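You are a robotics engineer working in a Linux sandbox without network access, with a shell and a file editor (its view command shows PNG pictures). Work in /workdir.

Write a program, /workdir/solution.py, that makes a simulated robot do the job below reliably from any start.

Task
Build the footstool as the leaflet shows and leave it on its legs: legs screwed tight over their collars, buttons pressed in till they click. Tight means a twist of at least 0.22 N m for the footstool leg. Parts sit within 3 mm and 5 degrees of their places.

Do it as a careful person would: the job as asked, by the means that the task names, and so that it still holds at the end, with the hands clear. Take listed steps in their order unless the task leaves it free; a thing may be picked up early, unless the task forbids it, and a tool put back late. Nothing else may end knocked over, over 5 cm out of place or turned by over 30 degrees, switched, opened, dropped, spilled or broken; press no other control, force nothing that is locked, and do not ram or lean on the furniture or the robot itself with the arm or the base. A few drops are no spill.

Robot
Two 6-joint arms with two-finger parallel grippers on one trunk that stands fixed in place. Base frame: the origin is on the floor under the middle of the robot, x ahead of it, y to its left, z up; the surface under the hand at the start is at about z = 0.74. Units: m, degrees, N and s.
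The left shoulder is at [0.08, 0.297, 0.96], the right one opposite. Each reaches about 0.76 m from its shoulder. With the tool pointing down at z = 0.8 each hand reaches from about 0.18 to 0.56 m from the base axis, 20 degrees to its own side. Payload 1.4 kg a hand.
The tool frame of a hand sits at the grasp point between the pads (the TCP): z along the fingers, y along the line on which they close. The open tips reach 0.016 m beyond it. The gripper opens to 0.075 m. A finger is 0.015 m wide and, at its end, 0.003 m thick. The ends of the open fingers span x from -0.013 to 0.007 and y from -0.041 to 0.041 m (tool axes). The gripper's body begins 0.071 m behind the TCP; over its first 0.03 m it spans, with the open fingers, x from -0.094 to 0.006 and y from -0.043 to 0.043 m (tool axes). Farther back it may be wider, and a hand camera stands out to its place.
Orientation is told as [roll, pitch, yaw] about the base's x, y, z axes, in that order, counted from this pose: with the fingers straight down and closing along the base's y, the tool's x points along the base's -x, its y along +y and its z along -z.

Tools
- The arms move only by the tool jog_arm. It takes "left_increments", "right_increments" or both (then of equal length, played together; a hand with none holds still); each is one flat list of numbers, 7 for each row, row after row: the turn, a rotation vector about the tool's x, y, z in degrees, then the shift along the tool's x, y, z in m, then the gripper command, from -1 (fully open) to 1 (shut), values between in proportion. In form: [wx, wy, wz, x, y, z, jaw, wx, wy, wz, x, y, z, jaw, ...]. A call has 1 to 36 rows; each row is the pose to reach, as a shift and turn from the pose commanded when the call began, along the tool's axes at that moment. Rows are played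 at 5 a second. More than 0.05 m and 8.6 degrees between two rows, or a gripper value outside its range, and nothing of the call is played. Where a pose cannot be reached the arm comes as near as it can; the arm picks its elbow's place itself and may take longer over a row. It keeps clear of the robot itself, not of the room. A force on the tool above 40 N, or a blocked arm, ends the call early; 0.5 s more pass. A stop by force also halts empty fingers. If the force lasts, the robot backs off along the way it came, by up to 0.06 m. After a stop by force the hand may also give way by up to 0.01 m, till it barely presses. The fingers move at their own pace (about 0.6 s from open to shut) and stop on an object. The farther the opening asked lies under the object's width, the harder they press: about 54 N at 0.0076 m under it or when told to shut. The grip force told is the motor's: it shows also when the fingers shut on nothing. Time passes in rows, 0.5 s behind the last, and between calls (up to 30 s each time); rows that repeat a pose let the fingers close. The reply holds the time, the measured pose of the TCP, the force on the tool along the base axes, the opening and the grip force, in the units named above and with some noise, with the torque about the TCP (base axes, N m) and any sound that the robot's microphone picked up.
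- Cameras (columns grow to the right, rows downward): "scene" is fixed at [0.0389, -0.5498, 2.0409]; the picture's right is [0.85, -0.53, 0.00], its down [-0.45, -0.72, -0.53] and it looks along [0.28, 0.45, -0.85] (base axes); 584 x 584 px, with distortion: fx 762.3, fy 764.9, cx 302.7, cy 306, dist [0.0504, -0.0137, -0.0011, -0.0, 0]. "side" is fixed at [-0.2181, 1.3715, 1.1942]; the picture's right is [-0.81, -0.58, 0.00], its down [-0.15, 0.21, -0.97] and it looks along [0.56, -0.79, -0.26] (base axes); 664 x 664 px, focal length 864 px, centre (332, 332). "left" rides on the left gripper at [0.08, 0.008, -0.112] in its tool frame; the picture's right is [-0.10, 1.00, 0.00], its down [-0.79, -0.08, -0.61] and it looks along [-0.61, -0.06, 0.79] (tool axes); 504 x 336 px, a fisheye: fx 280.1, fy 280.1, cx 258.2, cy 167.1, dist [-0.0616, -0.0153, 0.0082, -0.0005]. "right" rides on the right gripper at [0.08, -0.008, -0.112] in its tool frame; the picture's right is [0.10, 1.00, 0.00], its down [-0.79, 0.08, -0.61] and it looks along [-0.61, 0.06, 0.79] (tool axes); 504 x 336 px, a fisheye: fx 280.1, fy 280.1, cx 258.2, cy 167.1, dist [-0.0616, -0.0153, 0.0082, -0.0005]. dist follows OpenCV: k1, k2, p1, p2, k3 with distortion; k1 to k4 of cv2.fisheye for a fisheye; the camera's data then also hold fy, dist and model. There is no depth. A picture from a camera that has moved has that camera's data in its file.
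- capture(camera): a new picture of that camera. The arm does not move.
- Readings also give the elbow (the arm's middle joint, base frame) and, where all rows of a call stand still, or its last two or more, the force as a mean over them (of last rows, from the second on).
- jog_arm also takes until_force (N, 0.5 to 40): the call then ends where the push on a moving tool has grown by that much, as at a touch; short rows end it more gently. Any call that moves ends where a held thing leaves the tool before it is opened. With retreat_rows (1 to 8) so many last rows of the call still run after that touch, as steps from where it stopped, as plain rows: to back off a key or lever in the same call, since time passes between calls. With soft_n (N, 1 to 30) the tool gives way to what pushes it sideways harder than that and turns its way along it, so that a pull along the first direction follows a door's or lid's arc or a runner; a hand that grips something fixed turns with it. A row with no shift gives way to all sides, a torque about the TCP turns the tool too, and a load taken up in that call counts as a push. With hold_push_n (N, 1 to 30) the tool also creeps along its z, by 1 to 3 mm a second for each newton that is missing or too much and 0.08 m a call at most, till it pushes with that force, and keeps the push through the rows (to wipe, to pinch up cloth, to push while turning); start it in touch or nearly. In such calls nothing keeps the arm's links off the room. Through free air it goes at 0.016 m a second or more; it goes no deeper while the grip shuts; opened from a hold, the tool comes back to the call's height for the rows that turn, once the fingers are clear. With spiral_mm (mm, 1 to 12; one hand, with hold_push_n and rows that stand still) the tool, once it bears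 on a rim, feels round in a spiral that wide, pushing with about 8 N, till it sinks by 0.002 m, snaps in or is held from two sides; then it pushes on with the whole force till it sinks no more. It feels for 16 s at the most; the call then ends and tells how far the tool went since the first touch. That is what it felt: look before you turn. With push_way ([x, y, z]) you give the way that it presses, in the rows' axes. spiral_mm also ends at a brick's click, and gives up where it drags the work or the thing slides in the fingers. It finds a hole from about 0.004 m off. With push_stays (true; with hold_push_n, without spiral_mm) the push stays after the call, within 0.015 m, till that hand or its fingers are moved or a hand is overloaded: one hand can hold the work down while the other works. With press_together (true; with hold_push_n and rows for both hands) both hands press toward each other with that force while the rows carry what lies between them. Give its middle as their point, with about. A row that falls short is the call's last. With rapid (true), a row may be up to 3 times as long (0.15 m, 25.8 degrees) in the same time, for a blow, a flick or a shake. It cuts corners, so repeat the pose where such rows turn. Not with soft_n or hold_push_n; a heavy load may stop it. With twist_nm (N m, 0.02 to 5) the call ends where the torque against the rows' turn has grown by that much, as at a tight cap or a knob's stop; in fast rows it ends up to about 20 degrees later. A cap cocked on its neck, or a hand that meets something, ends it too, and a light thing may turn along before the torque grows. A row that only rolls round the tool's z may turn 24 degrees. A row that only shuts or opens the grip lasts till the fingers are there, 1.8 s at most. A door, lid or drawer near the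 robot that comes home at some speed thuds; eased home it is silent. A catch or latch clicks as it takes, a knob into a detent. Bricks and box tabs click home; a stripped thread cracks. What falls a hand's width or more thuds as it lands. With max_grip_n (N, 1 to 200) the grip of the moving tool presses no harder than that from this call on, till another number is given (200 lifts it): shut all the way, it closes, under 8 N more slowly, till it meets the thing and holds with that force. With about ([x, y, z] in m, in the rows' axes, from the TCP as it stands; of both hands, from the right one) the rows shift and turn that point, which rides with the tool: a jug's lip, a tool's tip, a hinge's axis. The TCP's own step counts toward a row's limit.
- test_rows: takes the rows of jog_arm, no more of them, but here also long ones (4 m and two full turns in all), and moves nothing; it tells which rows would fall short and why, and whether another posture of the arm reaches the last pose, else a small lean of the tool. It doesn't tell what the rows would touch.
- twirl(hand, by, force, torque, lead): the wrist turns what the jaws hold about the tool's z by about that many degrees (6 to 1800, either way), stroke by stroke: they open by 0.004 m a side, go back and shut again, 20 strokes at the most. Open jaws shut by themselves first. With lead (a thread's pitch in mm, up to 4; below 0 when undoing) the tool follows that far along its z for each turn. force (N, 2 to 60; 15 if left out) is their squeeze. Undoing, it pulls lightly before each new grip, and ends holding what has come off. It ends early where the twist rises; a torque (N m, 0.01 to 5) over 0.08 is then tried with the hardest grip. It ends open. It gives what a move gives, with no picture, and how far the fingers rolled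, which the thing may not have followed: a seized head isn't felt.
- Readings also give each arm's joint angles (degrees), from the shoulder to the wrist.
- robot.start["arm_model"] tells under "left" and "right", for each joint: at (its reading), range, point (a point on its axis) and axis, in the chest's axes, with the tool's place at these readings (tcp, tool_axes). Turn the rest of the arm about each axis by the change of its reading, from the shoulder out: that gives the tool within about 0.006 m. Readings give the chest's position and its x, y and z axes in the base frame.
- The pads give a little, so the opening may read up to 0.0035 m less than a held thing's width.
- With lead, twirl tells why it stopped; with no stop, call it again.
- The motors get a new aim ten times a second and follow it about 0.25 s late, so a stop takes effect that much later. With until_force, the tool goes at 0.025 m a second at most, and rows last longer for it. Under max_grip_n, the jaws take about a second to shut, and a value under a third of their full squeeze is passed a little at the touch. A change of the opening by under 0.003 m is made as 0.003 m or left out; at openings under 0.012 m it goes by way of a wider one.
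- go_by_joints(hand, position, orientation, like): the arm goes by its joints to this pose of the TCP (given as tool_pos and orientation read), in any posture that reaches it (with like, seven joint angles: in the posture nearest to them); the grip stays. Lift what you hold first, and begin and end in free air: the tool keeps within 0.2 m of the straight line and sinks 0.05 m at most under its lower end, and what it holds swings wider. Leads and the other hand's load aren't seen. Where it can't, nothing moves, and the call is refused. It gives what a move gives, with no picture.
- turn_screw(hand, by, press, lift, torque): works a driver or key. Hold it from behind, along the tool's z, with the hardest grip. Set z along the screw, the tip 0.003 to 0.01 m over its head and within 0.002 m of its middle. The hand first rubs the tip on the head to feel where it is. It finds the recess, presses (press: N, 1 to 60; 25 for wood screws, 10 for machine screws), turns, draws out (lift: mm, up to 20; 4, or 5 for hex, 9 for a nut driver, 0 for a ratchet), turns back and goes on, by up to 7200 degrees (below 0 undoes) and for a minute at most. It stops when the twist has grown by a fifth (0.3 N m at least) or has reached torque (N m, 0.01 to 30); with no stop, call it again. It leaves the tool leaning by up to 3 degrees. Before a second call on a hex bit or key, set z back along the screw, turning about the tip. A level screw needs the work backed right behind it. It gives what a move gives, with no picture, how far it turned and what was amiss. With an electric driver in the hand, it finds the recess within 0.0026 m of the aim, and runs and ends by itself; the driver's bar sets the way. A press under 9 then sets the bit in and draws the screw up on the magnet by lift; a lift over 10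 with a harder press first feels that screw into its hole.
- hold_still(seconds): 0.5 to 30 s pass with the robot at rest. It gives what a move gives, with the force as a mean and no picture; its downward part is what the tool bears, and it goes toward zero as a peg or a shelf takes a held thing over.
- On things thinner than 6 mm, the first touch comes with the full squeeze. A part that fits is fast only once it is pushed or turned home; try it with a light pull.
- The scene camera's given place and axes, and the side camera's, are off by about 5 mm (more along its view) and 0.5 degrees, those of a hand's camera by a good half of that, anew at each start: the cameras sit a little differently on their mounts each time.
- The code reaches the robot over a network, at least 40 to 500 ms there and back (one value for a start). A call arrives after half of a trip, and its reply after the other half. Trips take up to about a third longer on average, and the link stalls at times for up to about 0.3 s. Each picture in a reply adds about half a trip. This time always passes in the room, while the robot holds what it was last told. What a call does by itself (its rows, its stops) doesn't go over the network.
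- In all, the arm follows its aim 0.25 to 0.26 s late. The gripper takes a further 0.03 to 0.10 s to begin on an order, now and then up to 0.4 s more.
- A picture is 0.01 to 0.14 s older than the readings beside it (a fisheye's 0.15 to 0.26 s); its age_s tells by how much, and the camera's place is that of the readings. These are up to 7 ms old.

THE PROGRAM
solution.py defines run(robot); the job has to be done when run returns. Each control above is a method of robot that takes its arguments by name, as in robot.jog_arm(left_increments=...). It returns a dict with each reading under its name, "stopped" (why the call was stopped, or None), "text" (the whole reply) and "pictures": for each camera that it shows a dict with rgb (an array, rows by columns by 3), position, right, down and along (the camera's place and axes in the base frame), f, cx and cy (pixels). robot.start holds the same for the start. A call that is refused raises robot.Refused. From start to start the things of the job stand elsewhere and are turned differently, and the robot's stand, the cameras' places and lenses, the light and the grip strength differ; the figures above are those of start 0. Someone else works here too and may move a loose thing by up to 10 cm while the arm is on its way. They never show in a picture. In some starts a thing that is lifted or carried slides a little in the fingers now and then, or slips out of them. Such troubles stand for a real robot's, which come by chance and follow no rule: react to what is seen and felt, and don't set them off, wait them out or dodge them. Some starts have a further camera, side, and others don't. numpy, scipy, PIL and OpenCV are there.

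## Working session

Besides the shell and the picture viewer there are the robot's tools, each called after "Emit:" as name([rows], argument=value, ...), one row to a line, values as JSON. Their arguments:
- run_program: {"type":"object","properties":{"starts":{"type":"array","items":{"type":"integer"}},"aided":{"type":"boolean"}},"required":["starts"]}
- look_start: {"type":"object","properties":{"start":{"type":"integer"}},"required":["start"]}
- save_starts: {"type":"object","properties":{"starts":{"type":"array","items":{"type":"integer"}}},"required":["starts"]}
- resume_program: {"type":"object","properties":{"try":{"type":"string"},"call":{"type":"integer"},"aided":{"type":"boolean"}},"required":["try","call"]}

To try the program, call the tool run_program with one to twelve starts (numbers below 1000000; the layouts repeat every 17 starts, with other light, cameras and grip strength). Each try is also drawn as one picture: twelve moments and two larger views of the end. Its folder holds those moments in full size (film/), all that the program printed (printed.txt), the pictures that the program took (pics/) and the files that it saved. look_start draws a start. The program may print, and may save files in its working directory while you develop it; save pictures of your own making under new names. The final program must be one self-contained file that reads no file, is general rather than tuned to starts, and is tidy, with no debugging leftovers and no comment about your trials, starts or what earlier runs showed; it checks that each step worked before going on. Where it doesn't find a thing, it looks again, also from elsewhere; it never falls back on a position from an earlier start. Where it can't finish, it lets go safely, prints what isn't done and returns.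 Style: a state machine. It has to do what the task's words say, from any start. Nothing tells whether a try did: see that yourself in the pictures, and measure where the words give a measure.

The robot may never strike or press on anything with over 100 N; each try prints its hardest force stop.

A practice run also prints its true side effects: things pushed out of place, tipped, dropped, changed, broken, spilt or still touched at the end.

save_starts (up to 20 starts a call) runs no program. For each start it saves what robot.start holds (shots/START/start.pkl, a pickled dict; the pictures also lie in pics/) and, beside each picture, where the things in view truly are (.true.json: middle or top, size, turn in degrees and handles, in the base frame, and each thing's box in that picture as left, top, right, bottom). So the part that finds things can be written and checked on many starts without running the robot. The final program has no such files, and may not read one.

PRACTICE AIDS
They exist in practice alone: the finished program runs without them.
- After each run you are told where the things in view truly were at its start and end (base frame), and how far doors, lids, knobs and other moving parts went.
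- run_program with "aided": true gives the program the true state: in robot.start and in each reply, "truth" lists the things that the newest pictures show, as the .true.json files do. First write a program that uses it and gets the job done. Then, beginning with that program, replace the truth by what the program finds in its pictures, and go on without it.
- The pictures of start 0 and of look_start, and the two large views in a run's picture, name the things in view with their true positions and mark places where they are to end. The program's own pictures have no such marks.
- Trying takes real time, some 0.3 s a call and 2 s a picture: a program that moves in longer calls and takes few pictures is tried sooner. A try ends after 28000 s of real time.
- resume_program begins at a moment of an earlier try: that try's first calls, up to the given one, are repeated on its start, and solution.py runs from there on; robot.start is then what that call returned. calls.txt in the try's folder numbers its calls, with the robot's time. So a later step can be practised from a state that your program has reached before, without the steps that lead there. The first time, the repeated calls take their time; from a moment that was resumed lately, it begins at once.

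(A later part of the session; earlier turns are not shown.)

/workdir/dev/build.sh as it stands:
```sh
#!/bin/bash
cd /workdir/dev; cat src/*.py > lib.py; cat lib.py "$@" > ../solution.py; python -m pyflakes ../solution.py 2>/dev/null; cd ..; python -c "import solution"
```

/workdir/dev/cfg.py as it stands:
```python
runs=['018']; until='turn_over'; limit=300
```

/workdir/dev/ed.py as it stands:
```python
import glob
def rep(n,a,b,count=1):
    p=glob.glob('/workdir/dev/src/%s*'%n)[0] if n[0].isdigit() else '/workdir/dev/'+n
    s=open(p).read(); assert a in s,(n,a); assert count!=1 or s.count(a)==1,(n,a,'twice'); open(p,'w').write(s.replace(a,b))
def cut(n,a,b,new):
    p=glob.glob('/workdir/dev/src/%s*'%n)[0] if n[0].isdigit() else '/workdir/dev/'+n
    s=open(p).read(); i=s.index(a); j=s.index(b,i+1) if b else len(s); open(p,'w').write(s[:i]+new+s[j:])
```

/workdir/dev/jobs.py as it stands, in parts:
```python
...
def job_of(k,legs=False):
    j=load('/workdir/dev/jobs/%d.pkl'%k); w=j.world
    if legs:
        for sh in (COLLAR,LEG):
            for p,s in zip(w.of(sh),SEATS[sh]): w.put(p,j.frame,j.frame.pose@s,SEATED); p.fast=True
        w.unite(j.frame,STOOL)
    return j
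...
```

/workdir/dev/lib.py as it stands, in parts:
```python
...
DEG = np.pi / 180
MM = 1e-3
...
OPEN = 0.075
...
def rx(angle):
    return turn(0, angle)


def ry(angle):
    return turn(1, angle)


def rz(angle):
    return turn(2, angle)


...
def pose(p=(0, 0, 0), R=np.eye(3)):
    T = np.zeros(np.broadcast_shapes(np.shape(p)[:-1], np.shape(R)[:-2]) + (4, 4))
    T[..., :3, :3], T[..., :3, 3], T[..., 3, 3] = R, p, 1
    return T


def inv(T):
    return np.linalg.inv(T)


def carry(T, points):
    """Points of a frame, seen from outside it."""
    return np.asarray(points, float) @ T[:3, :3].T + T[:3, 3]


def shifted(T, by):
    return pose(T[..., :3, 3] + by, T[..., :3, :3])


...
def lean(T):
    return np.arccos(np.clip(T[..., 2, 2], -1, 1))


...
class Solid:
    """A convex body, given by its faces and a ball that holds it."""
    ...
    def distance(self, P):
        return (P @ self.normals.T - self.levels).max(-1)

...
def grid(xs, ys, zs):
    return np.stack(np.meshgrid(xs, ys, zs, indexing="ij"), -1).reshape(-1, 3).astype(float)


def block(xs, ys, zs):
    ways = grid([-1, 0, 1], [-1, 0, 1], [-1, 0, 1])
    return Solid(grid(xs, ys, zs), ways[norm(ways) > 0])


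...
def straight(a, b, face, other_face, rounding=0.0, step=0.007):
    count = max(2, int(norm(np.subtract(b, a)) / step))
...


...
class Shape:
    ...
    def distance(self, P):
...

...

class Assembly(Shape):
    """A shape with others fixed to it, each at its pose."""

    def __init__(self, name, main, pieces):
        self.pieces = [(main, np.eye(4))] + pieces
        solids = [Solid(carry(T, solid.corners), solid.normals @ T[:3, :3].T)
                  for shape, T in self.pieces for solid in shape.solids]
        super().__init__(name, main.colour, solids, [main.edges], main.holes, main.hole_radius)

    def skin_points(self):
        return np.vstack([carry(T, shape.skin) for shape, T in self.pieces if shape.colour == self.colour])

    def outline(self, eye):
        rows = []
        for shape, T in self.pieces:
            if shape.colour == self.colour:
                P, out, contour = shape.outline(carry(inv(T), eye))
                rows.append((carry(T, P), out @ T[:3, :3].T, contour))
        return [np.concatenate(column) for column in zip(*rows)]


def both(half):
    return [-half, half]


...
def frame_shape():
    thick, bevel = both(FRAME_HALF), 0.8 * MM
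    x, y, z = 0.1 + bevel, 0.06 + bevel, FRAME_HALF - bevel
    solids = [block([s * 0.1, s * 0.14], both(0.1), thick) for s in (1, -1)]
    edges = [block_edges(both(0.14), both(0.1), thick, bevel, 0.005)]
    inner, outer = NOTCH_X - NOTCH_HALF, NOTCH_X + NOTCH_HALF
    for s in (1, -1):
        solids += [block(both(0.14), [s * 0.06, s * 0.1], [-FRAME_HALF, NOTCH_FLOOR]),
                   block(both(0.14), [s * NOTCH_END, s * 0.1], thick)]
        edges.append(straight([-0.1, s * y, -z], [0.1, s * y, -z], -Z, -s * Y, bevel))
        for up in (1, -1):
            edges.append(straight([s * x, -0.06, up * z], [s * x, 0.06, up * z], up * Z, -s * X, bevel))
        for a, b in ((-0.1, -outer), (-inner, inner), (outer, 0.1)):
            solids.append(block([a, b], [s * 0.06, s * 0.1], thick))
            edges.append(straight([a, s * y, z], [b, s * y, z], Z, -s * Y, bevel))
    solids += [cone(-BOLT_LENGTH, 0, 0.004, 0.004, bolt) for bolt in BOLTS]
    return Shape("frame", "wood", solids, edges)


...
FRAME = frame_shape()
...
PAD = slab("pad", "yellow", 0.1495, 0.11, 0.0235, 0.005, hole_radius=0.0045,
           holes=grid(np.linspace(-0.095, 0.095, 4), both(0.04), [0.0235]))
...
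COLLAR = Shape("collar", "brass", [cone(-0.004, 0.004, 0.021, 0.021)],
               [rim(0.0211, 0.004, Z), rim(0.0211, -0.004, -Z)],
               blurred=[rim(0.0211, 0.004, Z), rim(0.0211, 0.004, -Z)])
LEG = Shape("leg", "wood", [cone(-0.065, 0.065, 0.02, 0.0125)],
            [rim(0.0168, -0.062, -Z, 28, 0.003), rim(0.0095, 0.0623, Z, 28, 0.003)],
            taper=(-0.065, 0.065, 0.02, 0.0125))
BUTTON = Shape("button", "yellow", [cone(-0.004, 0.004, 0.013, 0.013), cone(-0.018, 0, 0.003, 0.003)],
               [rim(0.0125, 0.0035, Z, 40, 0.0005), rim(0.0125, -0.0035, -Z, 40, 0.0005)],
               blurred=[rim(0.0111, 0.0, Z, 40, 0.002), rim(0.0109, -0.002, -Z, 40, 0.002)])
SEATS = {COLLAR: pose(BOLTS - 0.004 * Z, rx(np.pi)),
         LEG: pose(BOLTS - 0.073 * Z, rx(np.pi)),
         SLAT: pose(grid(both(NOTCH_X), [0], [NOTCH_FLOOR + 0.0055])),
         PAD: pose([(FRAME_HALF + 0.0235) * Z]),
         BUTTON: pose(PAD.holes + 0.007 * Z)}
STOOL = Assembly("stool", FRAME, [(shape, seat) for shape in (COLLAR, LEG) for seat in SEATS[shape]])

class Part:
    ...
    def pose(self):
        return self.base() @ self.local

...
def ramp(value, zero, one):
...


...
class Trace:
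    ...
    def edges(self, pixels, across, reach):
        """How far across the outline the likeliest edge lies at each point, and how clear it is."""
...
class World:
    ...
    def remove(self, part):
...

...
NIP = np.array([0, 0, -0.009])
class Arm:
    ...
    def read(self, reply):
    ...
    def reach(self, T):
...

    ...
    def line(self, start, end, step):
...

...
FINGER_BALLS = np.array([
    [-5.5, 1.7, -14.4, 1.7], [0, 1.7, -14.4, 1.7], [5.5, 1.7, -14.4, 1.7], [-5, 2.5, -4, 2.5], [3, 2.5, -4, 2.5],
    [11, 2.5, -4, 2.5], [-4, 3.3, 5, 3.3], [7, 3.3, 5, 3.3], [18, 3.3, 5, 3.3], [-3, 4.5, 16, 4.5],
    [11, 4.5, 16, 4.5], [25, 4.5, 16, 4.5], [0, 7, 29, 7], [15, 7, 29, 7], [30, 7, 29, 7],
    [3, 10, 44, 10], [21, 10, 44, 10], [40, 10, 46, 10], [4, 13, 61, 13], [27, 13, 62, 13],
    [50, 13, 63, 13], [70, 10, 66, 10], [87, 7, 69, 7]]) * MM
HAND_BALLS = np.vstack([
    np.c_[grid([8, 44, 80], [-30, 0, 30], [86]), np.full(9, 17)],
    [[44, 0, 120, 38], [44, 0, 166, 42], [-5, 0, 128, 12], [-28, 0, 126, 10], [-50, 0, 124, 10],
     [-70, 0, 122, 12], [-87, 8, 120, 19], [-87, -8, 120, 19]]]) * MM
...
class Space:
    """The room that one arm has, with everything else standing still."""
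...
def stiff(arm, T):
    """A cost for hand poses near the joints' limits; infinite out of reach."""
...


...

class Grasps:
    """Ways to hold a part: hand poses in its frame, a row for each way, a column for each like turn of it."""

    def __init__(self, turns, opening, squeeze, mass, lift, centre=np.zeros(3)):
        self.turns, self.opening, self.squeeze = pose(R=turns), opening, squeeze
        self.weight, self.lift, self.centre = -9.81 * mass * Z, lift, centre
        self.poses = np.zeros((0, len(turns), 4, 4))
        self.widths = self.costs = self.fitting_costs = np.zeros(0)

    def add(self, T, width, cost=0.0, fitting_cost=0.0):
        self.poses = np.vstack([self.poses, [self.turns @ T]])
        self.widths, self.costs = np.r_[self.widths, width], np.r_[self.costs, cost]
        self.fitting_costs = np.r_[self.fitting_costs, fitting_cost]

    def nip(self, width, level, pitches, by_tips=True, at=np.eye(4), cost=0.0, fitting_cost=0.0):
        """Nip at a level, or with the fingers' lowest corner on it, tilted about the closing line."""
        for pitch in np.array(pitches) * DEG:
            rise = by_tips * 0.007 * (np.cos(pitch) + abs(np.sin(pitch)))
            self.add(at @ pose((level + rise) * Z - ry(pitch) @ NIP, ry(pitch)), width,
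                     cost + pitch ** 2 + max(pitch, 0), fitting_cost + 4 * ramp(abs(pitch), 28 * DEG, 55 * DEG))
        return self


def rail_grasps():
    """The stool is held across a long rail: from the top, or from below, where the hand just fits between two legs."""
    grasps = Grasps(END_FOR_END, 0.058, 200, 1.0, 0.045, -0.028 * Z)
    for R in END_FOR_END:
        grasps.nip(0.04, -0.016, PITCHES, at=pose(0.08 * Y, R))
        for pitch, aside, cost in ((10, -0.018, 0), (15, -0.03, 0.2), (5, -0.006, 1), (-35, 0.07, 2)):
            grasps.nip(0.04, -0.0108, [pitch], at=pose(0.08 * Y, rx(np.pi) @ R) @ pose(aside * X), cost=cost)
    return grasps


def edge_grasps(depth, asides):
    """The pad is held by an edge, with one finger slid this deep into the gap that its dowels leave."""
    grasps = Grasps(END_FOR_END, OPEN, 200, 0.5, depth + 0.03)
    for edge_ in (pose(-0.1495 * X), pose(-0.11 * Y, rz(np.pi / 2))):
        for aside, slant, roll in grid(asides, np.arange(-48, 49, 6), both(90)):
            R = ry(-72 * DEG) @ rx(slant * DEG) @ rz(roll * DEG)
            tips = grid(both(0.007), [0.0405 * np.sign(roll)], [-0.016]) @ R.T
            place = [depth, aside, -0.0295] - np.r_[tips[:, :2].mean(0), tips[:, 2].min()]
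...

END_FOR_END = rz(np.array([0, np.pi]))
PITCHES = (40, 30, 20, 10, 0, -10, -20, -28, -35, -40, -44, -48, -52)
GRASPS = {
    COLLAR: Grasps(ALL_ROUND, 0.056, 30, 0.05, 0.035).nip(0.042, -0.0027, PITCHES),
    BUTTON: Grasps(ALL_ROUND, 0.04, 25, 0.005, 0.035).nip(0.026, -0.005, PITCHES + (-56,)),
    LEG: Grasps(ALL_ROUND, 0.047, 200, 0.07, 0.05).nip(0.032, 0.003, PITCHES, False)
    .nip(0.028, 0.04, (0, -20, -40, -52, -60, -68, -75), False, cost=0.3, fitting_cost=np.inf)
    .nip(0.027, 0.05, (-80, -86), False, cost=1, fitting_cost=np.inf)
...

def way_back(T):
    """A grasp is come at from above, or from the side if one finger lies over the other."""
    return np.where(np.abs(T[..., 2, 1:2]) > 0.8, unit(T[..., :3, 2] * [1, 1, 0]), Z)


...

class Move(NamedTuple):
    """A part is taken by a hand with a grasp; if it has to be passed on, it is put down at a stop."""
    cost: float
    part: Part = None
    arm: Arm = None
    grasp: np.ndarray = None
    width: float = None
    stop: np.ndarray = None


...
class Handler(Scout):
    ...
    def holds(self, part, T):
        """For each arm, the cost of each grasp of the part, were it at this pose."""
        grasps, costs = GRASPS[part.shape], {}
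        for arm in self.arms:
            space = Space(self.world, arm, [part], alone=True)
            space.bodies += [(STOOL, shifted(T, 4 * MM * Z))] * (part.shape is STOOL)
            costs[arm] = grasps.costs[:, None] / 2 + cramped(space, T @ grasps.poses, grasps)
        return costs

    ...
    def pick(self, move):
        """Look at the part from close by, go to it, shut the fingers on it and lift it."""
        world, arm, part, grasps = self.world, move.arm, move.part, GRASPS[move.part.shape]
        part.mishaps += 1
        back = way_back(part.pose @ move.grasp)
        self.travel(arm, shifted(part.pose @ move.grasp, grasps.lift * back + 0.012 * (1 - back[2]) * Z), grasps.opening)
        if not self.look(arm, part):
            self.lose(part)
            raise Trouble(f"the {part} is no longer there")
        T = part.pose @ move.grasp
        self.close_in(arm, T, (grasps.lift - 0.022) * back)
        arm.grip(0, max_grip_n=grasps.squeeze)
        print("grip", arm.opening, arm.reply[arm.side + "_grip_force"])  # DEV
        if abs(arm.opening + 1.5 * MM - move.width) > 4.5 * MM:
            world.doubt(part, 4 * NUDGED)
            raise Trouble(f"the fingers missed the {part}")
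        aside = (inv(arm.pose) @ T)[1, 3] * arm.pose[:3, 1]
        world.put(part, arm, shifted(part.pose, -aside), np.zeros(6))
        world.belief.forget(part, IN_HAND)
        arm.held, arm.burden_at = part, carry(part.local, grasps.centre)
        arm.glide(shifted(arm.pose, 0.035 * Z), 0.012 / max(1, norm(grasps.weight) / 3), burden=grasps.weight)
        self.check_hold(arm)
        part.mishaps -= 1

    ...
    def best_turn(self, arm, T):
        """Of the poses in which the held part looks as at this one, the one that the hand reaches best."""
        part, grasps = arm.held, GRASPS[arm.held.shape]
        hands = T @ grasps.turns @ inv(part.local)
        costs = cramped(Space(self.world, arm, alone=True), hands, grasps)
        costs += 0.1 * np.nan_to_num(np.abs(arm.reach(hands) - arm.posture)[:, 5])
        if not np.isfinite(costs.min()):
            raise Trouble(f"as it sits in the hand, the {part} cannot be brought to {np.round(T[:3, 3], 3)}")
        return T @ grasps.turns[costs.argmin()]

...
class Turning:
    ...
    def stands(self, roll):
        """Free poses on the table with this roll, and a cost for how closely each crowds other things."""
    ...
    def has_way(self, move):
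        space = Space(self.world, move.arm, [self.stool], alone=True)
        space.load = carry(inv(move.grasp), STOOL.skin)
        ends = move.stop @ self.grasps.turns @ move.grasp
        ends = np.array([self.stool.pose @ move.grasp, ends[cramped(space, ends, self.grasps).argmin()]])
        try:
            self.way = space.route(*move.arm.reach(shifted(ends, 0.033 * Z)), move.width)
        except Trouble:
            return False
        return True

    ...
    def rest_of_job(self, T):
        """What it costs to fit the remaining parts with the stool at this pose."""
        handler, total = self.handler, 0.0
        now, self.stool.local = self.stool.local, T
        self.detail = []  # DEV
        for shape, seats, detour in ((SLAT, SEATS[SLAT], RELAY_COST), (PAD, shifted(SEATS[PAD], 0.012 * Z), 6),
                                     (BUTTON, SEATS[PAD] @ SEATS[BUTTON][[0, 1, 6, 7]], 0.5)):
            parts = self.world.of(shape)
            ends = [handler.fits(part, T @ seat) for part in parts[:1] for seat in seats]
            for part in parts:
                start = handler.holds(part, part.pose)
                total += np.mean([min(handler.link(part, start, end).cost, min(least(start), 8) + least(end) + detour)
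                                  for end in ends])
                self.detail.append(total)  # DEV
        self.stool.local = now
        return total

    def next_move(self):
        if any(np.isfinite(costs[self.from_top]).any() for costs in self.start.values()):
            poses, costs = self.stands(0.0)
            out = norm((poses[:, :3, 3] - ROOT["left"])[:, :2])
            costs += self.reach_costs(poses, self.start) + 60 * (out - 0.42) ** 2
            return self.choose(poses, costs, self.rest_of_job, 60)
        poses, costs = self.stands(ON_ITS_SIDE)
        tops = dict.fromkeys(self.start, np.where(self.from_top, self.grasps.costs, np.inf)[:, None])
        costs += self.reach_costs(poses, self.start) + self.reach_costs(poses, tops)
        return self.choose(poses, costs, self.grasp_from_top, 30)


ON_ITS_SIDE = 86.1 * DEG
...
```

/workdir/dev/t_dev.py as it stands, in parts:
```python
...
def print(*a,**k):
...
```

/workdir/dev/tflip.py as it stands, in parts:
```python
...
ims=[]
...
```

View /workdir/view/a.png

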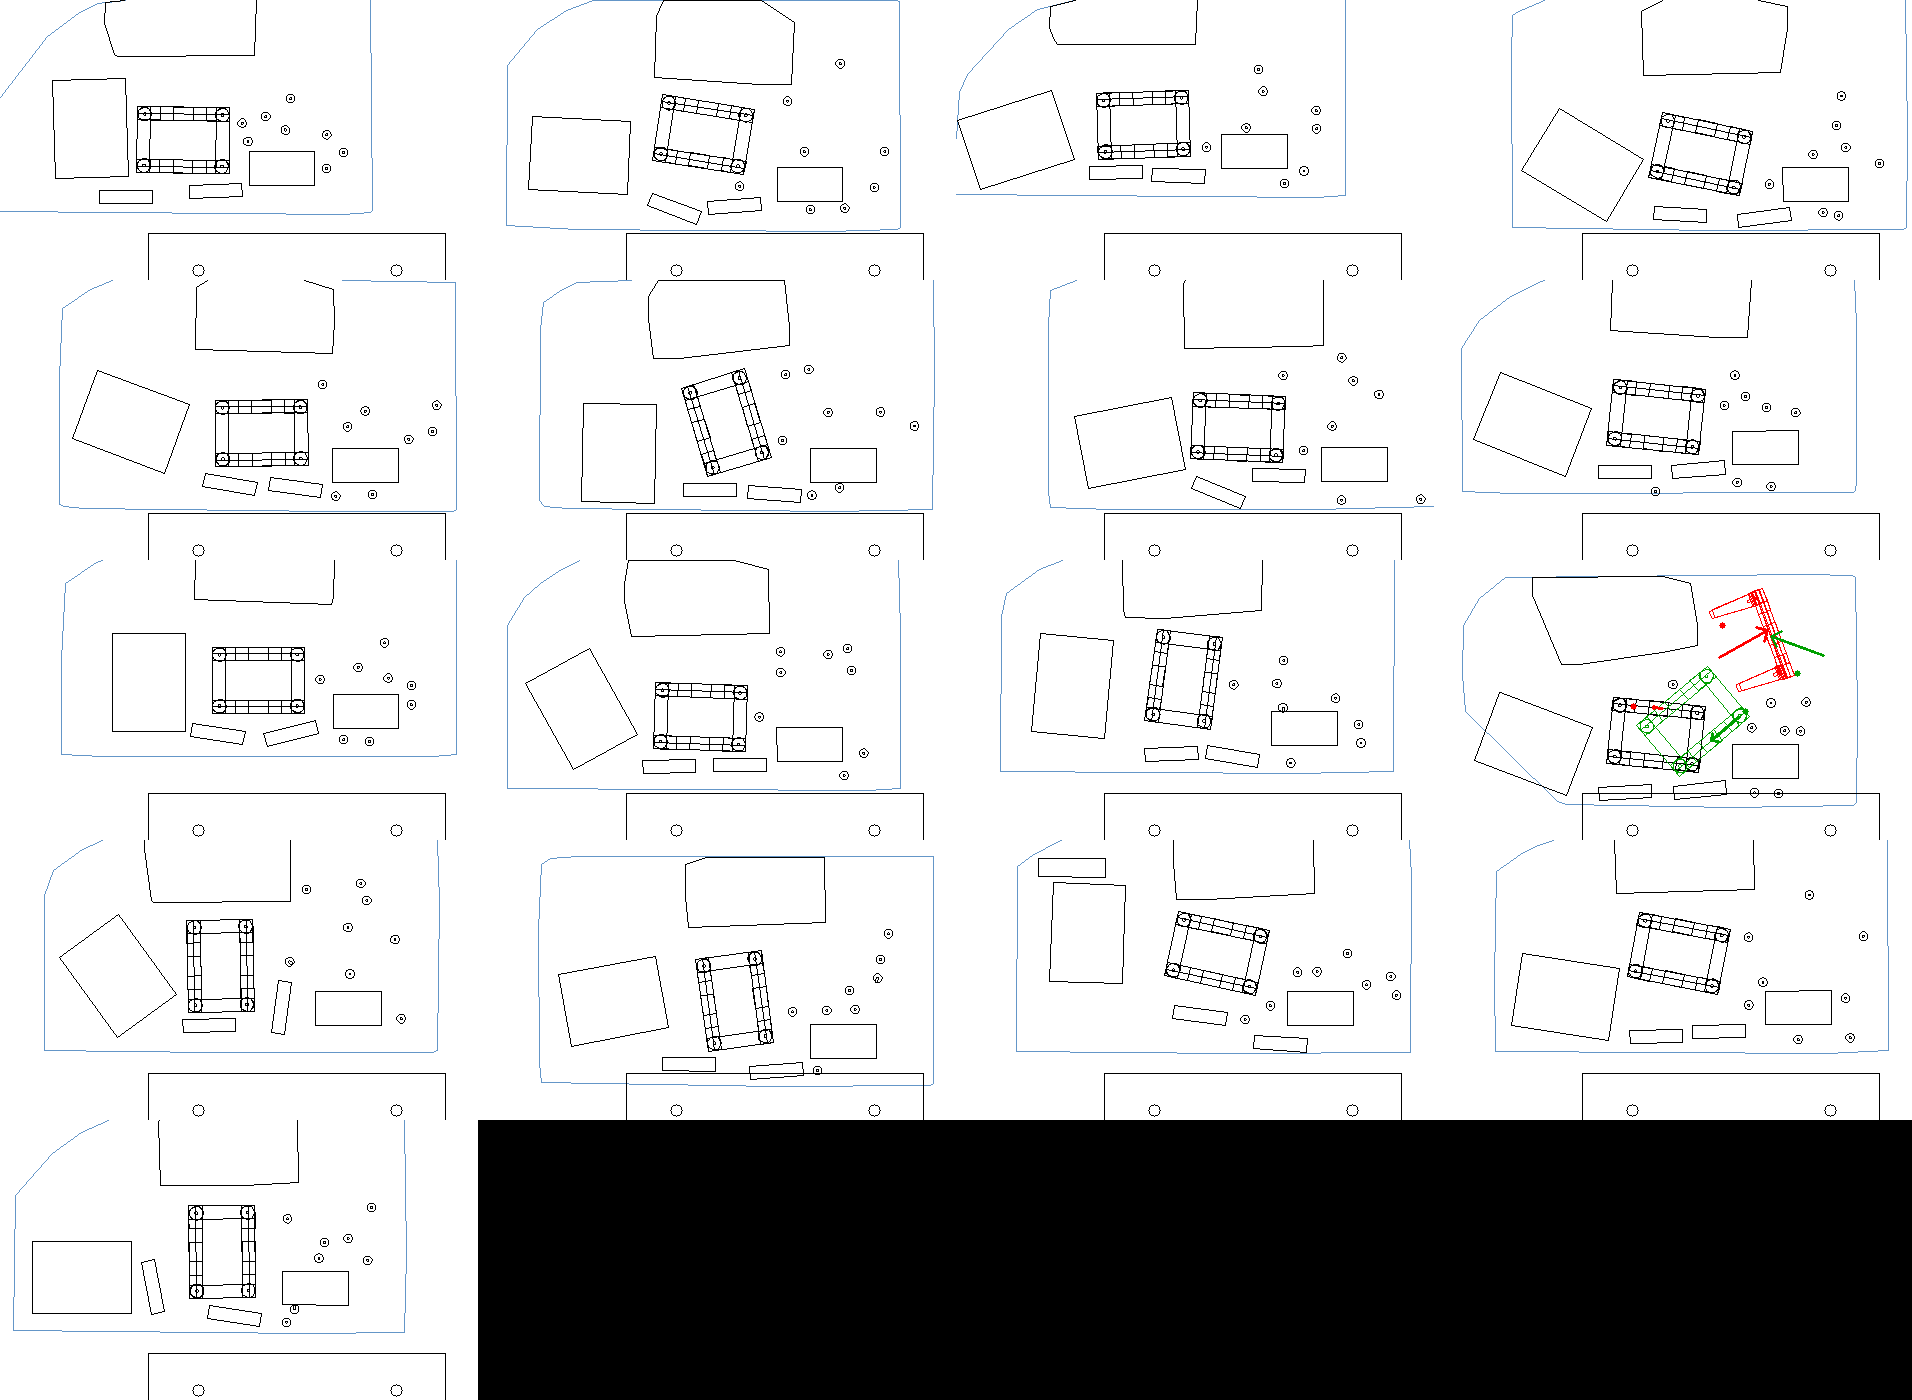

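```bash
cd /workdir/dev; python - <<'E'
from ed import *
cut('05','    solids = [block([s * 0.1, s * 0.14]','    edges = [block_edges','''    solids = [block([s * 0.1, s * 0.14], both(0.1), thick) for s in (1, -1)]
    solids += [block(both(0.14), [s * 0.06, s * 0.1], thick) for s in (1, -1)]
''')
cut('05','        solids += [block(both(0.14), [s * 0.06, s * 0.1], [-FRAME','        edges.append(straight([-0.1','')
rep('05','''            solids.append(block([a, b], [s * 0.06, s * 0.1], thick))
''','')
cut('05','class Assembly','def both','''class Assembly(Shape):
    """A shape with others fixed to it, each at its pose."""

    def __init__(self, name, main, pieces):
        self.pieces = [(main, np.eye(4))] + pieces
        solids = [Solid(carry(T, solid.corners), solid.normals @ T[:3, :3].T)
                  for shape, T in self.pieces for solid in shape.solids if solid.radius > 0.02]
        super().__init__(name, main.colour, solids, [main.edges], main.holes, main.hole_radius)

    def skin_points(self):
        return np.vstack([carry(T, shape.skin) for shape, T in self.pieces])[::2]

    def outline(self, eye):
        rows = []
        for shape, T in self.pieces:
            P, out, contour = shape.outline(carry(inv(T), eye))
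            rows.append((carry(T, P), out @ T[:3, :3].T, contour))
        return [np.concatenate(column) for column in zip(*rows)]


''')
rep('05','[(shape, seat) for shape in (COLLAR, LEG) for seat in SEATS[shape]]','[(LEG, seat) for seat in SEATS[LEG]]')
cut('60','class Grasps','END_FOR_END = ','''class Grasps:
    """Ways to hold a part: hand poses in its frame, a row for each way, a column for each like turn of it."""

    def __init__(self, turns, opening, squeeze, mass, lift, centre=np.zeros(3), sides=None):
        self.turns, self.opening, self.squeeze = pose(R=turns), opening, squeeze
        self.weight, self.lift, self.centre, self.sides = -9.81 * mass * Z, lift, centre, sides
        self.poses = np.zeros((0, len(turns), 4, 4))
        self.widths = self.costs = self.fitting_costs = np.zeros(0)

    def add(self, T, width, cost=0.0, fitting_cost=0.0):
        self.poses = np.vstack([self.poses, [self.turns @ T]])
        self.widths, self.costs = np.r_[self.widths, width], np.r_[self.costs, cost]
        self.fitting_costs = np.r_[self.fitting_costs, fitting_cost]

    def nip(self, width, level, pitches, by_tips=True, at=np.eye(4), cost=0.0, fitting_cost=0.0):
        """Nip at a level, or with the fingers' lowest corner on it, tilted about the closing line."""
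        for pitch in np.array(pitches) * DEG:
            rise = by_tips * 0.007 * (np.cos(pitch) + abs(np.sin(pitch)))
            self.add(at @ pose((level + rise) * Z - ry(pitch) @ NIP, ry(pitch)), width,
                     cost + pitch ** 2 + max(pitch, 0), fitting_cost + 4 * ramp(abs(pitch), 28 * DEG, 55 * DEG))
        return self

    def way_back(self, T, hands):
        """Hands come at a part at this pose from above, or else from the side of it that they lie on."""
        if self.sides is None:
            return Z
        sides = self.sides @ T[:3, :3].T
        return sides[(hands[..., :3, 2] @ sides.T).argmax(-1)]

    def cramped(self, space, T, hands):
        """A cost for hand poses near the joints' limits or other things on the way there; infinite if barred."""
        arm, flat = space.arm, hands.reshape(-1, 4, 4)
        stages = [shifted(flat, 4 * MM * Z + off * self.way_back(T, flat)) for off in (0, self.lift - 4 * MM)]
        costs = stiff(arm, stages[0]) + np.maximum(stiff(arm, stages[1]), stiff(arm, shifted(flat, 0.035 * Z)))
        costs += 20 * flat[:, 2, 1] ** 2 * (self.sides is None)
        for stage in stages:
            some = np.isfinite(costs)
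            room = space.room(arm.reach(stage[some]), self.opening, load=False)
            costs[some] += np.where(room > 1.5 * MM, 4 * ramp(room, 5 * MM, 0), np.inf)
        return costs.reshape(hands.shape[:-2])


def rail_grasps():
    """The stool is held across a long rail: from the top, or from below, where the hand just fits between two legs."""
    grasps = Grasps(END_FOR_END, 0.058, 200, 1.0, 0.045, -0.028 * Z, np.array([Z, -Z]))
    for R in END_FOR_END:
        grasps.nip(0.04, -0.016, PITCHES, at=pose(0.08 * Y, R))
        for pitch, aside, cost in ((10, -0.018, 0), (15, -0.03, 0.2), (5, -0.006, 1), (-35, 0.07, 2)):
            grasps.nip(0.04, -0.0108, [pitch], at=pose(0.08 * Y, rx(np.pi) @ R) @ pose(aside * X), cost=cost)
    return grasps


def edge_grasps(depth):
    """The pad is held by an edge, with one finger slid this deep into the gap that its dowels leave."""
    grasps = Grasps(END_FOR_END, OPEN, 200, 0.5, depth + 0.03, sides=np.array([X, -X, Y, -Y]))
    for edge_ in (pose(-0.1495 * X), pose(-0.11 * Y, rz(np.pi / 2))):
        for pitch, slant, roll in grid([-72], np.arange(-42, 43, 6), both(90)):
            R = ry(pitch * DEG) @ rx(slant * DEG) @ rz(roll * DEG)
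            tips = grid(both(0.007), [0.0405 * np.sign(roll)], [-0.016]) @ R.T
            place = [depth, 0, -0.0295] - np.r_[tips[:, :2].mean(0), tips[:, 2].min()]
            grasps.add(edge_ @ pose(place, R), 0.05, (slant / 40) ** 2 + 0.7 * (edge_[0, 3] < 0))
    return grasps


''')
cut('60','def way_back(T):','class Move','')
rep('60','cramped(space, T @ grasps.poses, grasps)','grasps.cramped(space, T, T @ grasps.poses)')
rep('60','back = way_back(part.pose @ move.grasp)','back = grasps.way_back(part.pose, part.pose @ move.grasp)')
rep('60','cramped(Space(self.world, arm, alone=True), hands, grasps)','grasps.cramped(Space(self.world, arm, alone=True), T, hands)')
rep('70','cramped(space, ends, self.grasps)','self.grasps.cramped(space, move.stop, ends)')
rep('70',''', 6),
                                     (BUTTON, SEATS[PAD] @ SEATS[BUTTON][[0, 1, 6, 7]], 0.5)):''',''', 6)):''')
E
./build.sh t_dev.py; python tflip.py
```

```text
Traceback (most recent call last):
  File "<string>", line 1, in <module>
    import solution
  File "/workdir/solution.py", line 1877, in <module>
    PAD: edge_grasps(0.021, [0])}
         ~~~~~~~~~~~^^^^^^^^^^^^
TypeError: edge_grasps() takes 1 positional argument but 2 were given
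Traceback (most recent call last):
  File "/workdir/dev/tflip.py", line 1, in <module>
    exec(open('/workdir/dev/jobs.py').read())
    ~~~~^^^^^^^^^^^^^^^^^^^^^^^^^^^^^^^^^^^^^
  File "<string>", line 4, in <module>
  File "<string>", line 1877, in <module>
TypeError: edge_grasps() takes 1 positional argument but 2 were given
```

View /workdir/view/a.png

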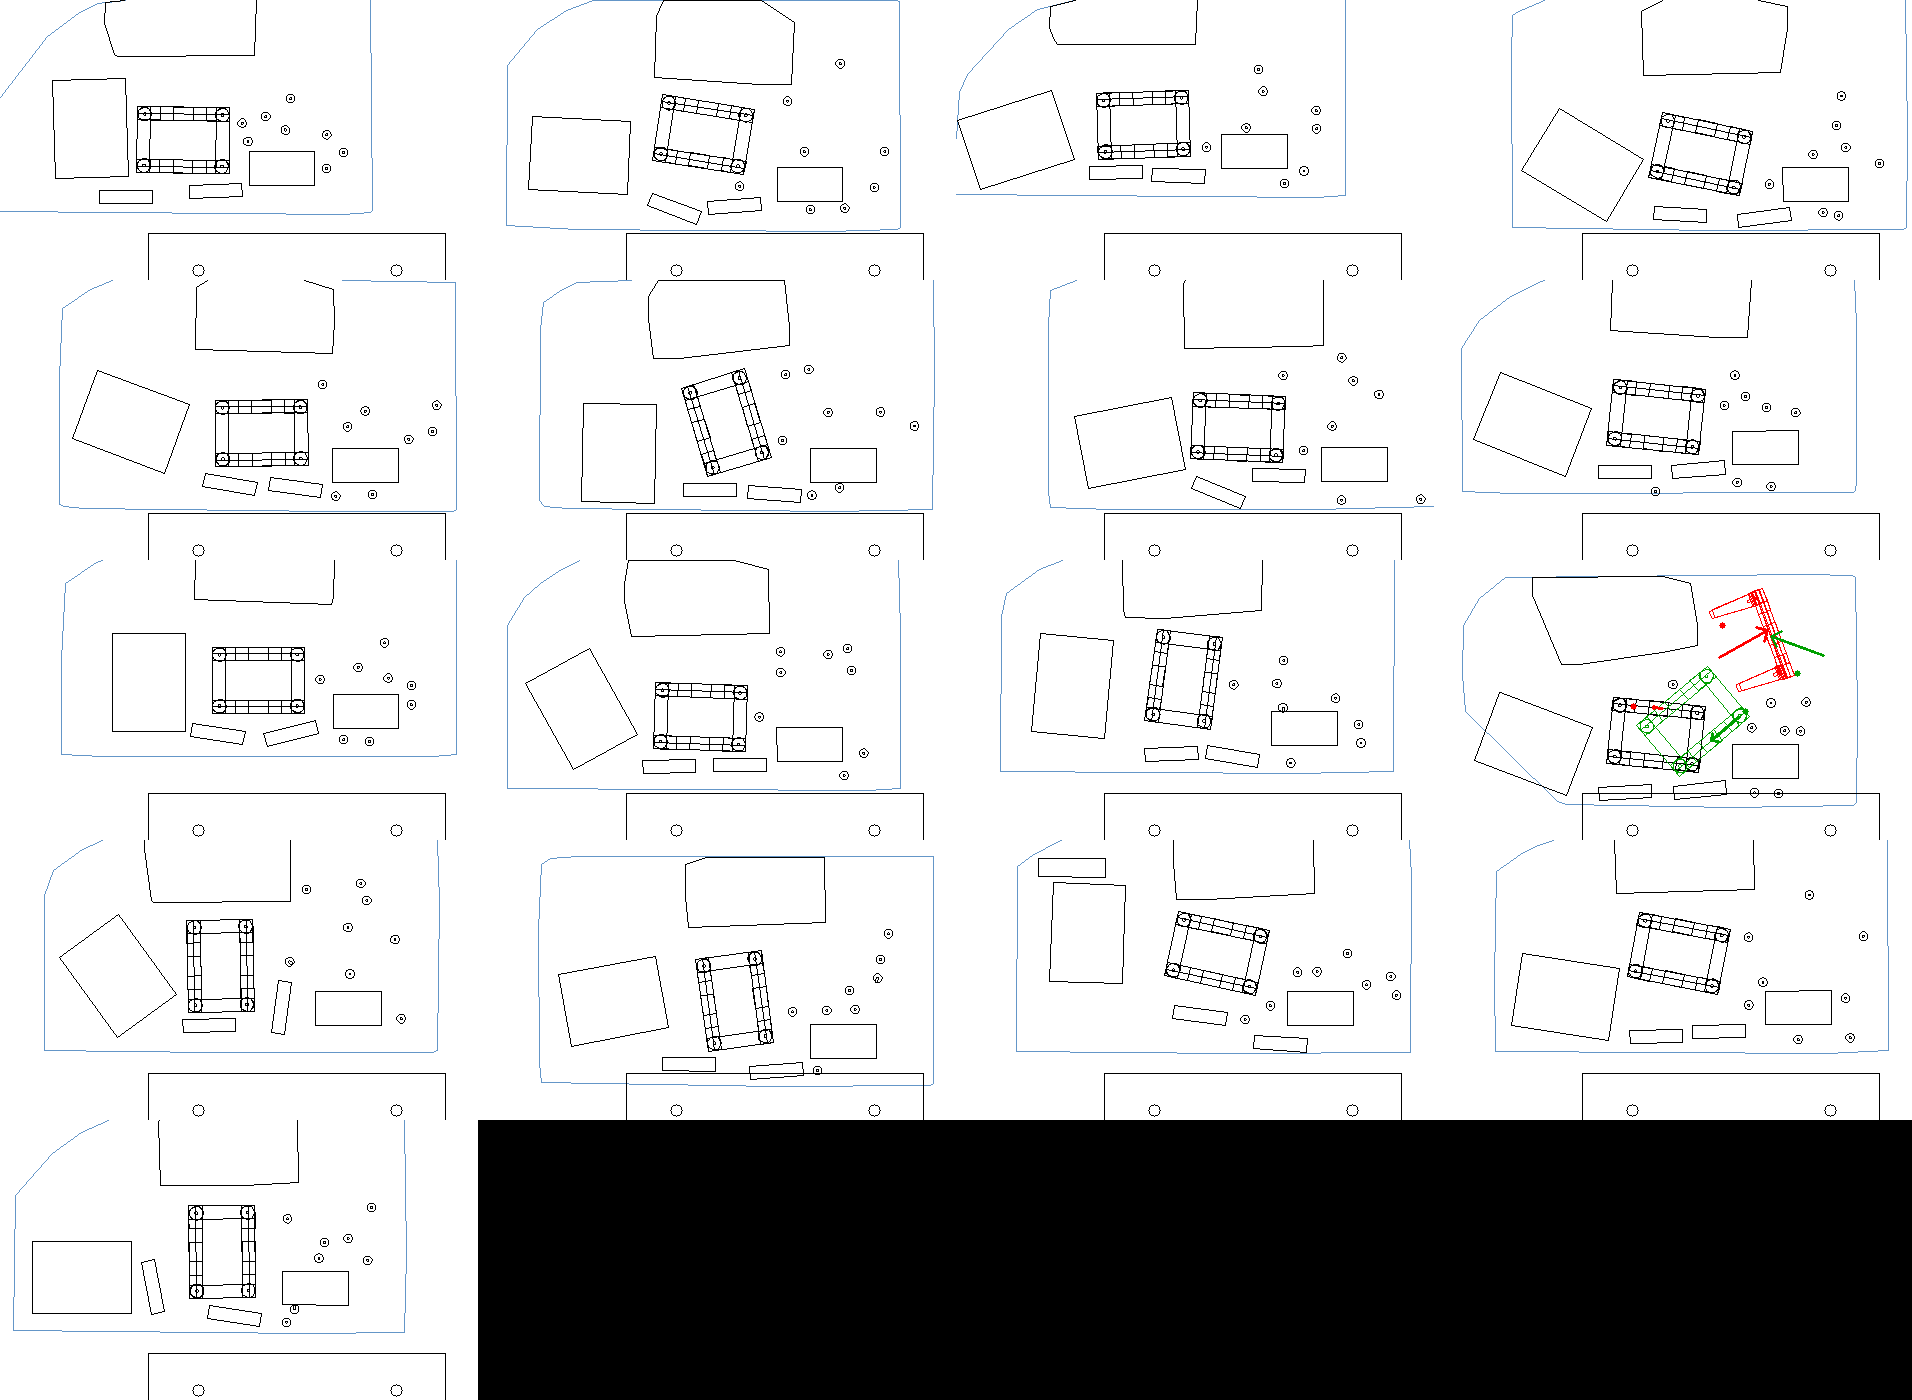

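```bash
cd /workdir/dev; python - <<'E'
from ed import *
rep('60','edge_grasps(0.021, [0])','edge_grasps(0.021)')
rep('70','''        poses, costs = self.stands(ON_ITS_SIDE)
''','''        poses, costs = self.stands(ON_ITS_SIDE)
        print(len(poses), end=" ")  # DEV
''')
E
./build.sh t_dev.py; python tflip.py
```

```text
376 0 there is no room to turn the stool over
439 1 there is no room to turn the stool over
954 2 there is no room to turn the stool over
1329 3 r 5.6 14.4s 15 [0.49 0.09 0.84] 180 p145 [ 56  56 -12 -77  12  17] [ 50  39 -16 -67  12 -28] [  36   50    1 -133   35  -84] [  26   55    4 -153   28  -94]
3 l 15.1 6.4s 60 [0.44 0.11 0.89] 10 p28 [  -6   40   34 -157  -55   82] [ -11   10   31 -105  -41   65] [-38  20 -11 -45  16  48] [-37  34 -16 -36  20  43]
      [9.76 2.3  1.46]
970 4 r 5.8 11.7s 14 [0.46 0.19 0.84] -170 p145 [ 55  57 -13 -73  19  29] [ 51  43 -23 -61  18 -19] [  34   61  -18 -135   30  -94] [  34   66  -19 -140   29  -94]
4 there is no room to turn the stool over
1051 5 there is no room to turn the stool over
741 6 l 14.0 26.4s 6 [ 0.51 -0.08  0.84] 30 p145 [-40  38  21 -82 -27 -46] [-39  29   5 -89 -20 -12] [ -34   30   13 -127    4   59] [ -30   47   20 -160    5   92]
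6 r 21.6 14.6s 11 [0.54 0.07 0.89] 100 p40 [   6   50   11 -141   73  -78] [ 15  23   8 -92  58 -50] [ 27  21 -11 -51  57  27] [ 33  50 -40 -27  36  60]
      [4.25 4.55 6.81]
1006 7 l 8.8 10.5s 4 [0.51 0.11 0.84] 20 p145 [-11  35  25 -64 -34 -83] [ -8  14  16 -91 -27   5] [  -2   37   26 -157  -32   93] [  -2   45   26 -164  -32   93]
7 r 33.7 37.5s 11 [0.46 0.21 0.89] 100 p40 [  31   53    7 -146   38  -85] [ 38  27   2 -97  30 -61] [ 52  55 -59 -32  27  36] [ 52  58 -54 -33  28  39]
      [10.07 10.07  6.69]
627 8 l 10.3 1.8s 1 [ 0.56 -0.01  0.84] 10 p145 [-27  37  17 -72 -31 -57] [-13  37 -17 -64 -30  56] [ -15   49   11 -153  -28   94]
8 r 17.4 3.4s 2 [0.51 0.14 0.89] 90 p40 [  15   54    5 -145   43  -84] [ 24  28   1 -97  34 -61] [ 38  47 -47 -29  27  20] [ 42  58 -53 -34  28  39]
      [1.14 1.34 8.94]
468 9 there is no room to turn the stool over
1025 10 there is no room to turn the stool over
1295 11 l 4.7 5.1s 4 [ 0.66 -0.13  0.84] 20 p170 [-19  45   6 -49   9 -75] [-23  38   6 -45  11 -77] [-38  28  -5 -61  -5 -72] [-39  33  -3 -89 -12 -89] [ -30   73  -35 -131  -29  -86]
11 r 23.3 3.2s 42 [ 0.61 -0.08  0.89] 20 p40 [   0   70  -28 -122   68  -79] [  7  58 -36 -93  45 -57] [ 17  47 -38 -73  11 -22] [ 31  49 -34 -52  -7  -9]
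      [11.84  5.81  0.97]
128 12 there is no room to turn the stool over
803 13 r 18.4 4.3s 3 [0.46 0.28 0.84] 180 p145 [ 44  56 -12 -72 -19 -31] [ 48  41 -23 -85  -3 -37] [  43   58  -10 -162   80   66] [  45   78  -39 -150   78   70]
13 l 28.4 8.9s 44 [ 0.49 -0.05  0.89] 100 p40 [  22   35   43 -156  -72   76] [  12   22   50 -160  -71  101] [ -24    6   29 -138  -68   51] [-41  17  -1 -65 -27 -27] [-40  30  -6 -56 -24 -32]
      [ 4.07 11.33  7.21]
477 14 there is no room to turn the stool over
845 15 l 4.8 18.5s 10 [0.54 0.07 0.84] 20 p145 [-18  48   0 -52 -34 -81] [-14  31  -4 -50 -36 -55] [ -5  42 -22 -57 -30  43] [  -7   39   26 -158  -27   93] [  -9   47   18 -159  -25   93]
15 r 18.7 5.0s 13 [0.51 0.14 0.89] 100 p40 [  24   54    4 -145   45  -85] [ 31  28   1 -95  37 -59] [ 42  51 -53 -30  32  46] [ 42  54 -48 -30  33  49]
      [ 2.96 10.86  1.5 ]
494 16 there is no room to turn the stool over
```

```bash
cd /workdir/dev; cat > tmp.py <<'E'
exec(open('/workdir/dev/jobs.py').read())
j=job_of(9,True); f=j.frame
for p in j.world.parts[:]:
    if p is not f: j.world.remove(p)
j.world.fixtures=j.world.fixtures[:1]
for a in j.arms: a.errors.values[:6]=0
g=GRASPS[STOOL]; top=g.poses[:,0,2,2]>0
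pit=np.round(lean(g.poses[:,0])/DEG)
L=j.arms[1]
yaws=np.arange(-180,180,10)
print('heading of top normal relative to radial; U near-centre under, u offset under, T top<=30, t top')
print('     '+''.join('%-6d'%y for y in yaws[::3]))
for r in np.arange(.3,.76,.05):
    s1=s2=''
    for y in yaws:
        T=pose([.06+r,.3,.841],rz((y+90)*DEG)@rx(ON_ITS_SIDE))
        c=j.holds(f,T)[L].min(1)-g.costs/2
        ik=stiff(L,T@g.poses[:,0])
        def code(c): return ('U' if (c[pit>160]<3).any() else 'u' if (c[pit>100]<3).any() else '.')+('T' if (c[pit<31]<3).any() else 't' if (c[top]<3).any() else '.')
        s1+=code(c); s2+=code(ik)
    print('%.2f'%r,s1,' ',s2)
E
python tmp.py
```

```text
heading of top normal relative to radial; U near-centre under, u offset under, T top<=30, t top
     -180  -150  -120  -90   -60   -30   0     30    60    90    120   150   
0.30 ........................................................................   .....T.T.T.....T.t.......................................t.T.T.T.T.T.T.T
0.35 .....T.T.T.T.T.T...........................................T.T.T.T.T.T..   .t.T.T.T.T.T.T.T.t.t.t...............................t.t.t.T.T.T.T.T.T.T
0.40 .....T.T.T.T.T.T.t.......................................t.T.T.T.T.T.T.t   .t.T.T.T.T.T.T.T.T.t.t...............................t.t.T.T.T.T.T.T.T.T
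0.45 ...T.T.T.T.T.T.T.T.t...................................t.T.T.T.T.T.T.T.T   .T.T.T.T.T.T.T.T.Tututu.............................utut.T.T.T.T.T.T.T.T
0.50 .T.T.T.T.T.T.T.T.T.t...................................t.T.T.T.T.T.T.T.T   .T.T.T.T.T.T.T.T.TuTututu.......................u.ututuT.T.T.T.T.T.T.T.T
0.55 .T.T.T.T.T.T.T.T.T.t......u...................u........t.T.T.T.T.T.T.T.T   .T.T.T.T.T.T.T.T.TuTututu.U.U.U.U.......U.U.U.U.u.ututuT.T.T.T.T.T.T.T.T
0.60 .T.T.T.T.T.T.T.T.T.t......U.U.U.U.......U.U.U.U........t.T.T.T.T.T.T.T.T   .T.T.T.T.T.T.T.T.T.T.tUtU.U.U.U.U.U.U.U.U.U.U.U.U.Ut.t.T.T.T.T.T.T.T.T.T
0.65 .T.T.T.T.T.T.T.T.T........U.U.U.U.U.U.U.U.U.U.U..........T.T.T.T.T.T.T.T   .T.T.T.T.T.T.T.T.T.TUtU.U.U.U.U.U.U.U.U.U.U.U.U.U.U.Ut.T.T.T.T.T.T.T.T.T
0.70 .T.T.T.T.T.T.T.T..........U.U.U.U.U.U.U.U.U.U.U............T.T.T.T.T.T.T   .T.T.T.T.T.T.T.T.T.T.t..U.U.U.U.U.U.U.U.U.U.U.U.U....t.T.T.T.T.T.T.T.T.T
0.75 .T.T.T.T.T.T..................U.U.U.u.U.U.U....................T.T.T.T.T   .T.T.T.T.T.T.T.T.t..........U.U.U.U.U.U.U.U.U............t.T.T.T.T.T.T.T
```

```bash
cd /workdir/dev; cat > tmp2.py <<'E'
exec(open('/workdir/dev/jobs.py').read())
finger = FINGER_BALLS + [0, .029, 0, 0]
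B=np.vstack([finger, finger * [1, -1, 1, 1], HAND_BALLS])
LEGS=Assembly('x',COLLAR,STOOL.pieces[1:])
offs=np.arange(-60,61,2)
for tau in (18,24):
  for p in range(-30,31,10):
    row=[]
    for o in offs:
        g=Grasps(END_FOR_END,0,0,0,0).nip(.04,0,[p],at=pose([o*MM,.08,0],rx(np.pi+tau*DEG)))
        row.append((LEGS.distance(carry(g.poses[0,0],B[:,:3]))-B[:,3]).min()/MM)
    row=np.array(row); i=np.argmax(np.minimum(row,12)-.1*abs(offs))
    print(tau,p,offs[i],'%.1f'%row[i],end=' | ')
  print(g.poses[0,0,:3,2])
E
python tmp2.py
python - <<'E'
from ed import *
cut('60','def rail_grasps','def edge_grasps','''def rail_grasps():
    """The stool is held across a long rail, from its top or between two legs, by a hand that leans outward."""
    grasps = Grasps(END_FOR_END, 0.06, 200, 1.0, 0.045, -0.028 * Z, np.array([Z, -Z]))
    for R in END_FOR_END:
        grasps.nip(0.04, -0.016, PITCHES, at=pose(0.08 * Y, R))
        for pitch, aside in ((10, -0.026), (0, -0.008), (-10, 0.004), (-20, 0.004), (-30, 0.004)):
            grasps.nip(0.0445, 0, [pitch], at=pose(0.08 * Y, rx(200 * DEG) @ R) @ pose(aside * X))
    return grasps


''')
E
./build.sh t_dev.py; sed -i 's/pit>160/pit>155/' tmp.py; python tmp.py
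```

```text
18 -30 -30 11.8 | 18 -20 -32 12.5 | 18 -10 -44 12.9 | 18 0 -6 11.2 | 18 10 -24 13.4 | 18 20 -36 12.7 | 18 30 -58 11.8 | [ 0.5   0.27 -0.82]
24 -30 -20 13.3 | 24 -20 -24 12.9 | 24 -10 6 12.3 | 24 0 -4 12.3 | 24 10 -22 12.9 | 24 20 -36 12.5 | 24 30 -46 12.5 | [ 0.5   0.35 -0.79]
heading of top normal relative to radial; U near-centre under, u offset under, T top<=30, t top
     -180  -150  -120  -90   -60   -30   0     30    60    90    120   150   
0.30 ......................U.U.U.U.U...........U.U.U.U.U.....................   .....T.T.T.....T.tu.U.U.U.U.U.U...........U.U.U.U.U.U.u..t.T.T.T.T.T.T.T
0.35 .....T.T.T.T.T.T......U.U.U.U.U.U.......U.U.U.U.U.U........T.T.T.T.T.T..   .t.T.T.T.T.T.T.TututUtU.U.U.U.U.U.......U.U.U.U.U.U.Ututut.T.T.T.T.T.T.T
0.40 .....T.T.T.T.T.T.t....U.U.U.U.U.U.U...U.U.U.U.U.U.U......t.T.T.T.T.T.T.t   .t.T.T.T.T.T.T.TuTutUtU.U.U.U.U.U.U.U.U.U.U.U.U.U.U.UtutuT.T.T.T.T.T.T.T
0.45 ...T.T.T.T.T.T.T.T.t..U.U.U.U.U.U.U.U.U.U.U.U.U.U.U....t.T.T.T.T.T.T.T.T   .T.T.T.T.T.T.T.TuTutUtU.U.U.U.U.U.U.U.U.U.U.U.U.U.U.UtutuT.T.T.T.T.T.T.T
0.50 .T.T.T.T.T.T.T.T.T.t..U.U.U.U.U.U.U.U.U.U.U.U.U.U.U....t.T.T.T.T.T.T.T.T   .T.T.T.T.T.T.T.T.TuTutUtU.U.U.U.U.U.U.U.U.U.U.U.U.UtutuT.T.T.T.T.T.T.T.T
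0.55 .T.T.T.T.T.T.T.T.T.t..U.U.U.U.U.U.U.U.U.U.U.U.U.U.U....t.T.T.T.T.T.T.T.T   .T.T.T.T.T.T.T.T.TuTutUtU.U.U.U.U.U.U.U.U.U.U.U.U.UtutuT.T.T.T.T.T.T.T.T
0.60 .T.T.T.T.T.T.T.T.T.t....U.U.U.U.U.U.U.U.U.U.U.U.U......t.T.T.T.T.T.T.T.T   .T.T.T.T.T.T.T.T.T.TututU.U.U.U.U.U.U.U.U.U.U.U.U.utut.T.T.T.T.T.T.T.T.T
0.65 .T.T.T.T.T.T.T.T.T........U.U.U.U.U.U.U.U.U.U.U..........T.T.T.T.T.T.T.T   .T.T.T.T.T.T.T.T.T.T.tu.u.U.U.U.U.U.U.U.U.U.U.U.u.u..t.T.T.T.T.T.T.T.T.T
0.70 .T.T.T.T.T.T.T.T............U.U.U.U.U.U.U.U.U..............T.T.T.T.T.T.T   .T.T.T.T.T.T.T.T.T.T.t..u.u.U.U.U.U.U.U.U.U.U.u.u....t.T.T.T.T.T.T.T.T.T
0.75 .T.T.T.T.T.T..................U.U.U.U.U.U.U....................T.T.T.T.T   .T.T.T.T.T.T.T.T.t..........U.U.U.U.U.U.U.U.U............t.T.T.T.T.T.T.T
```

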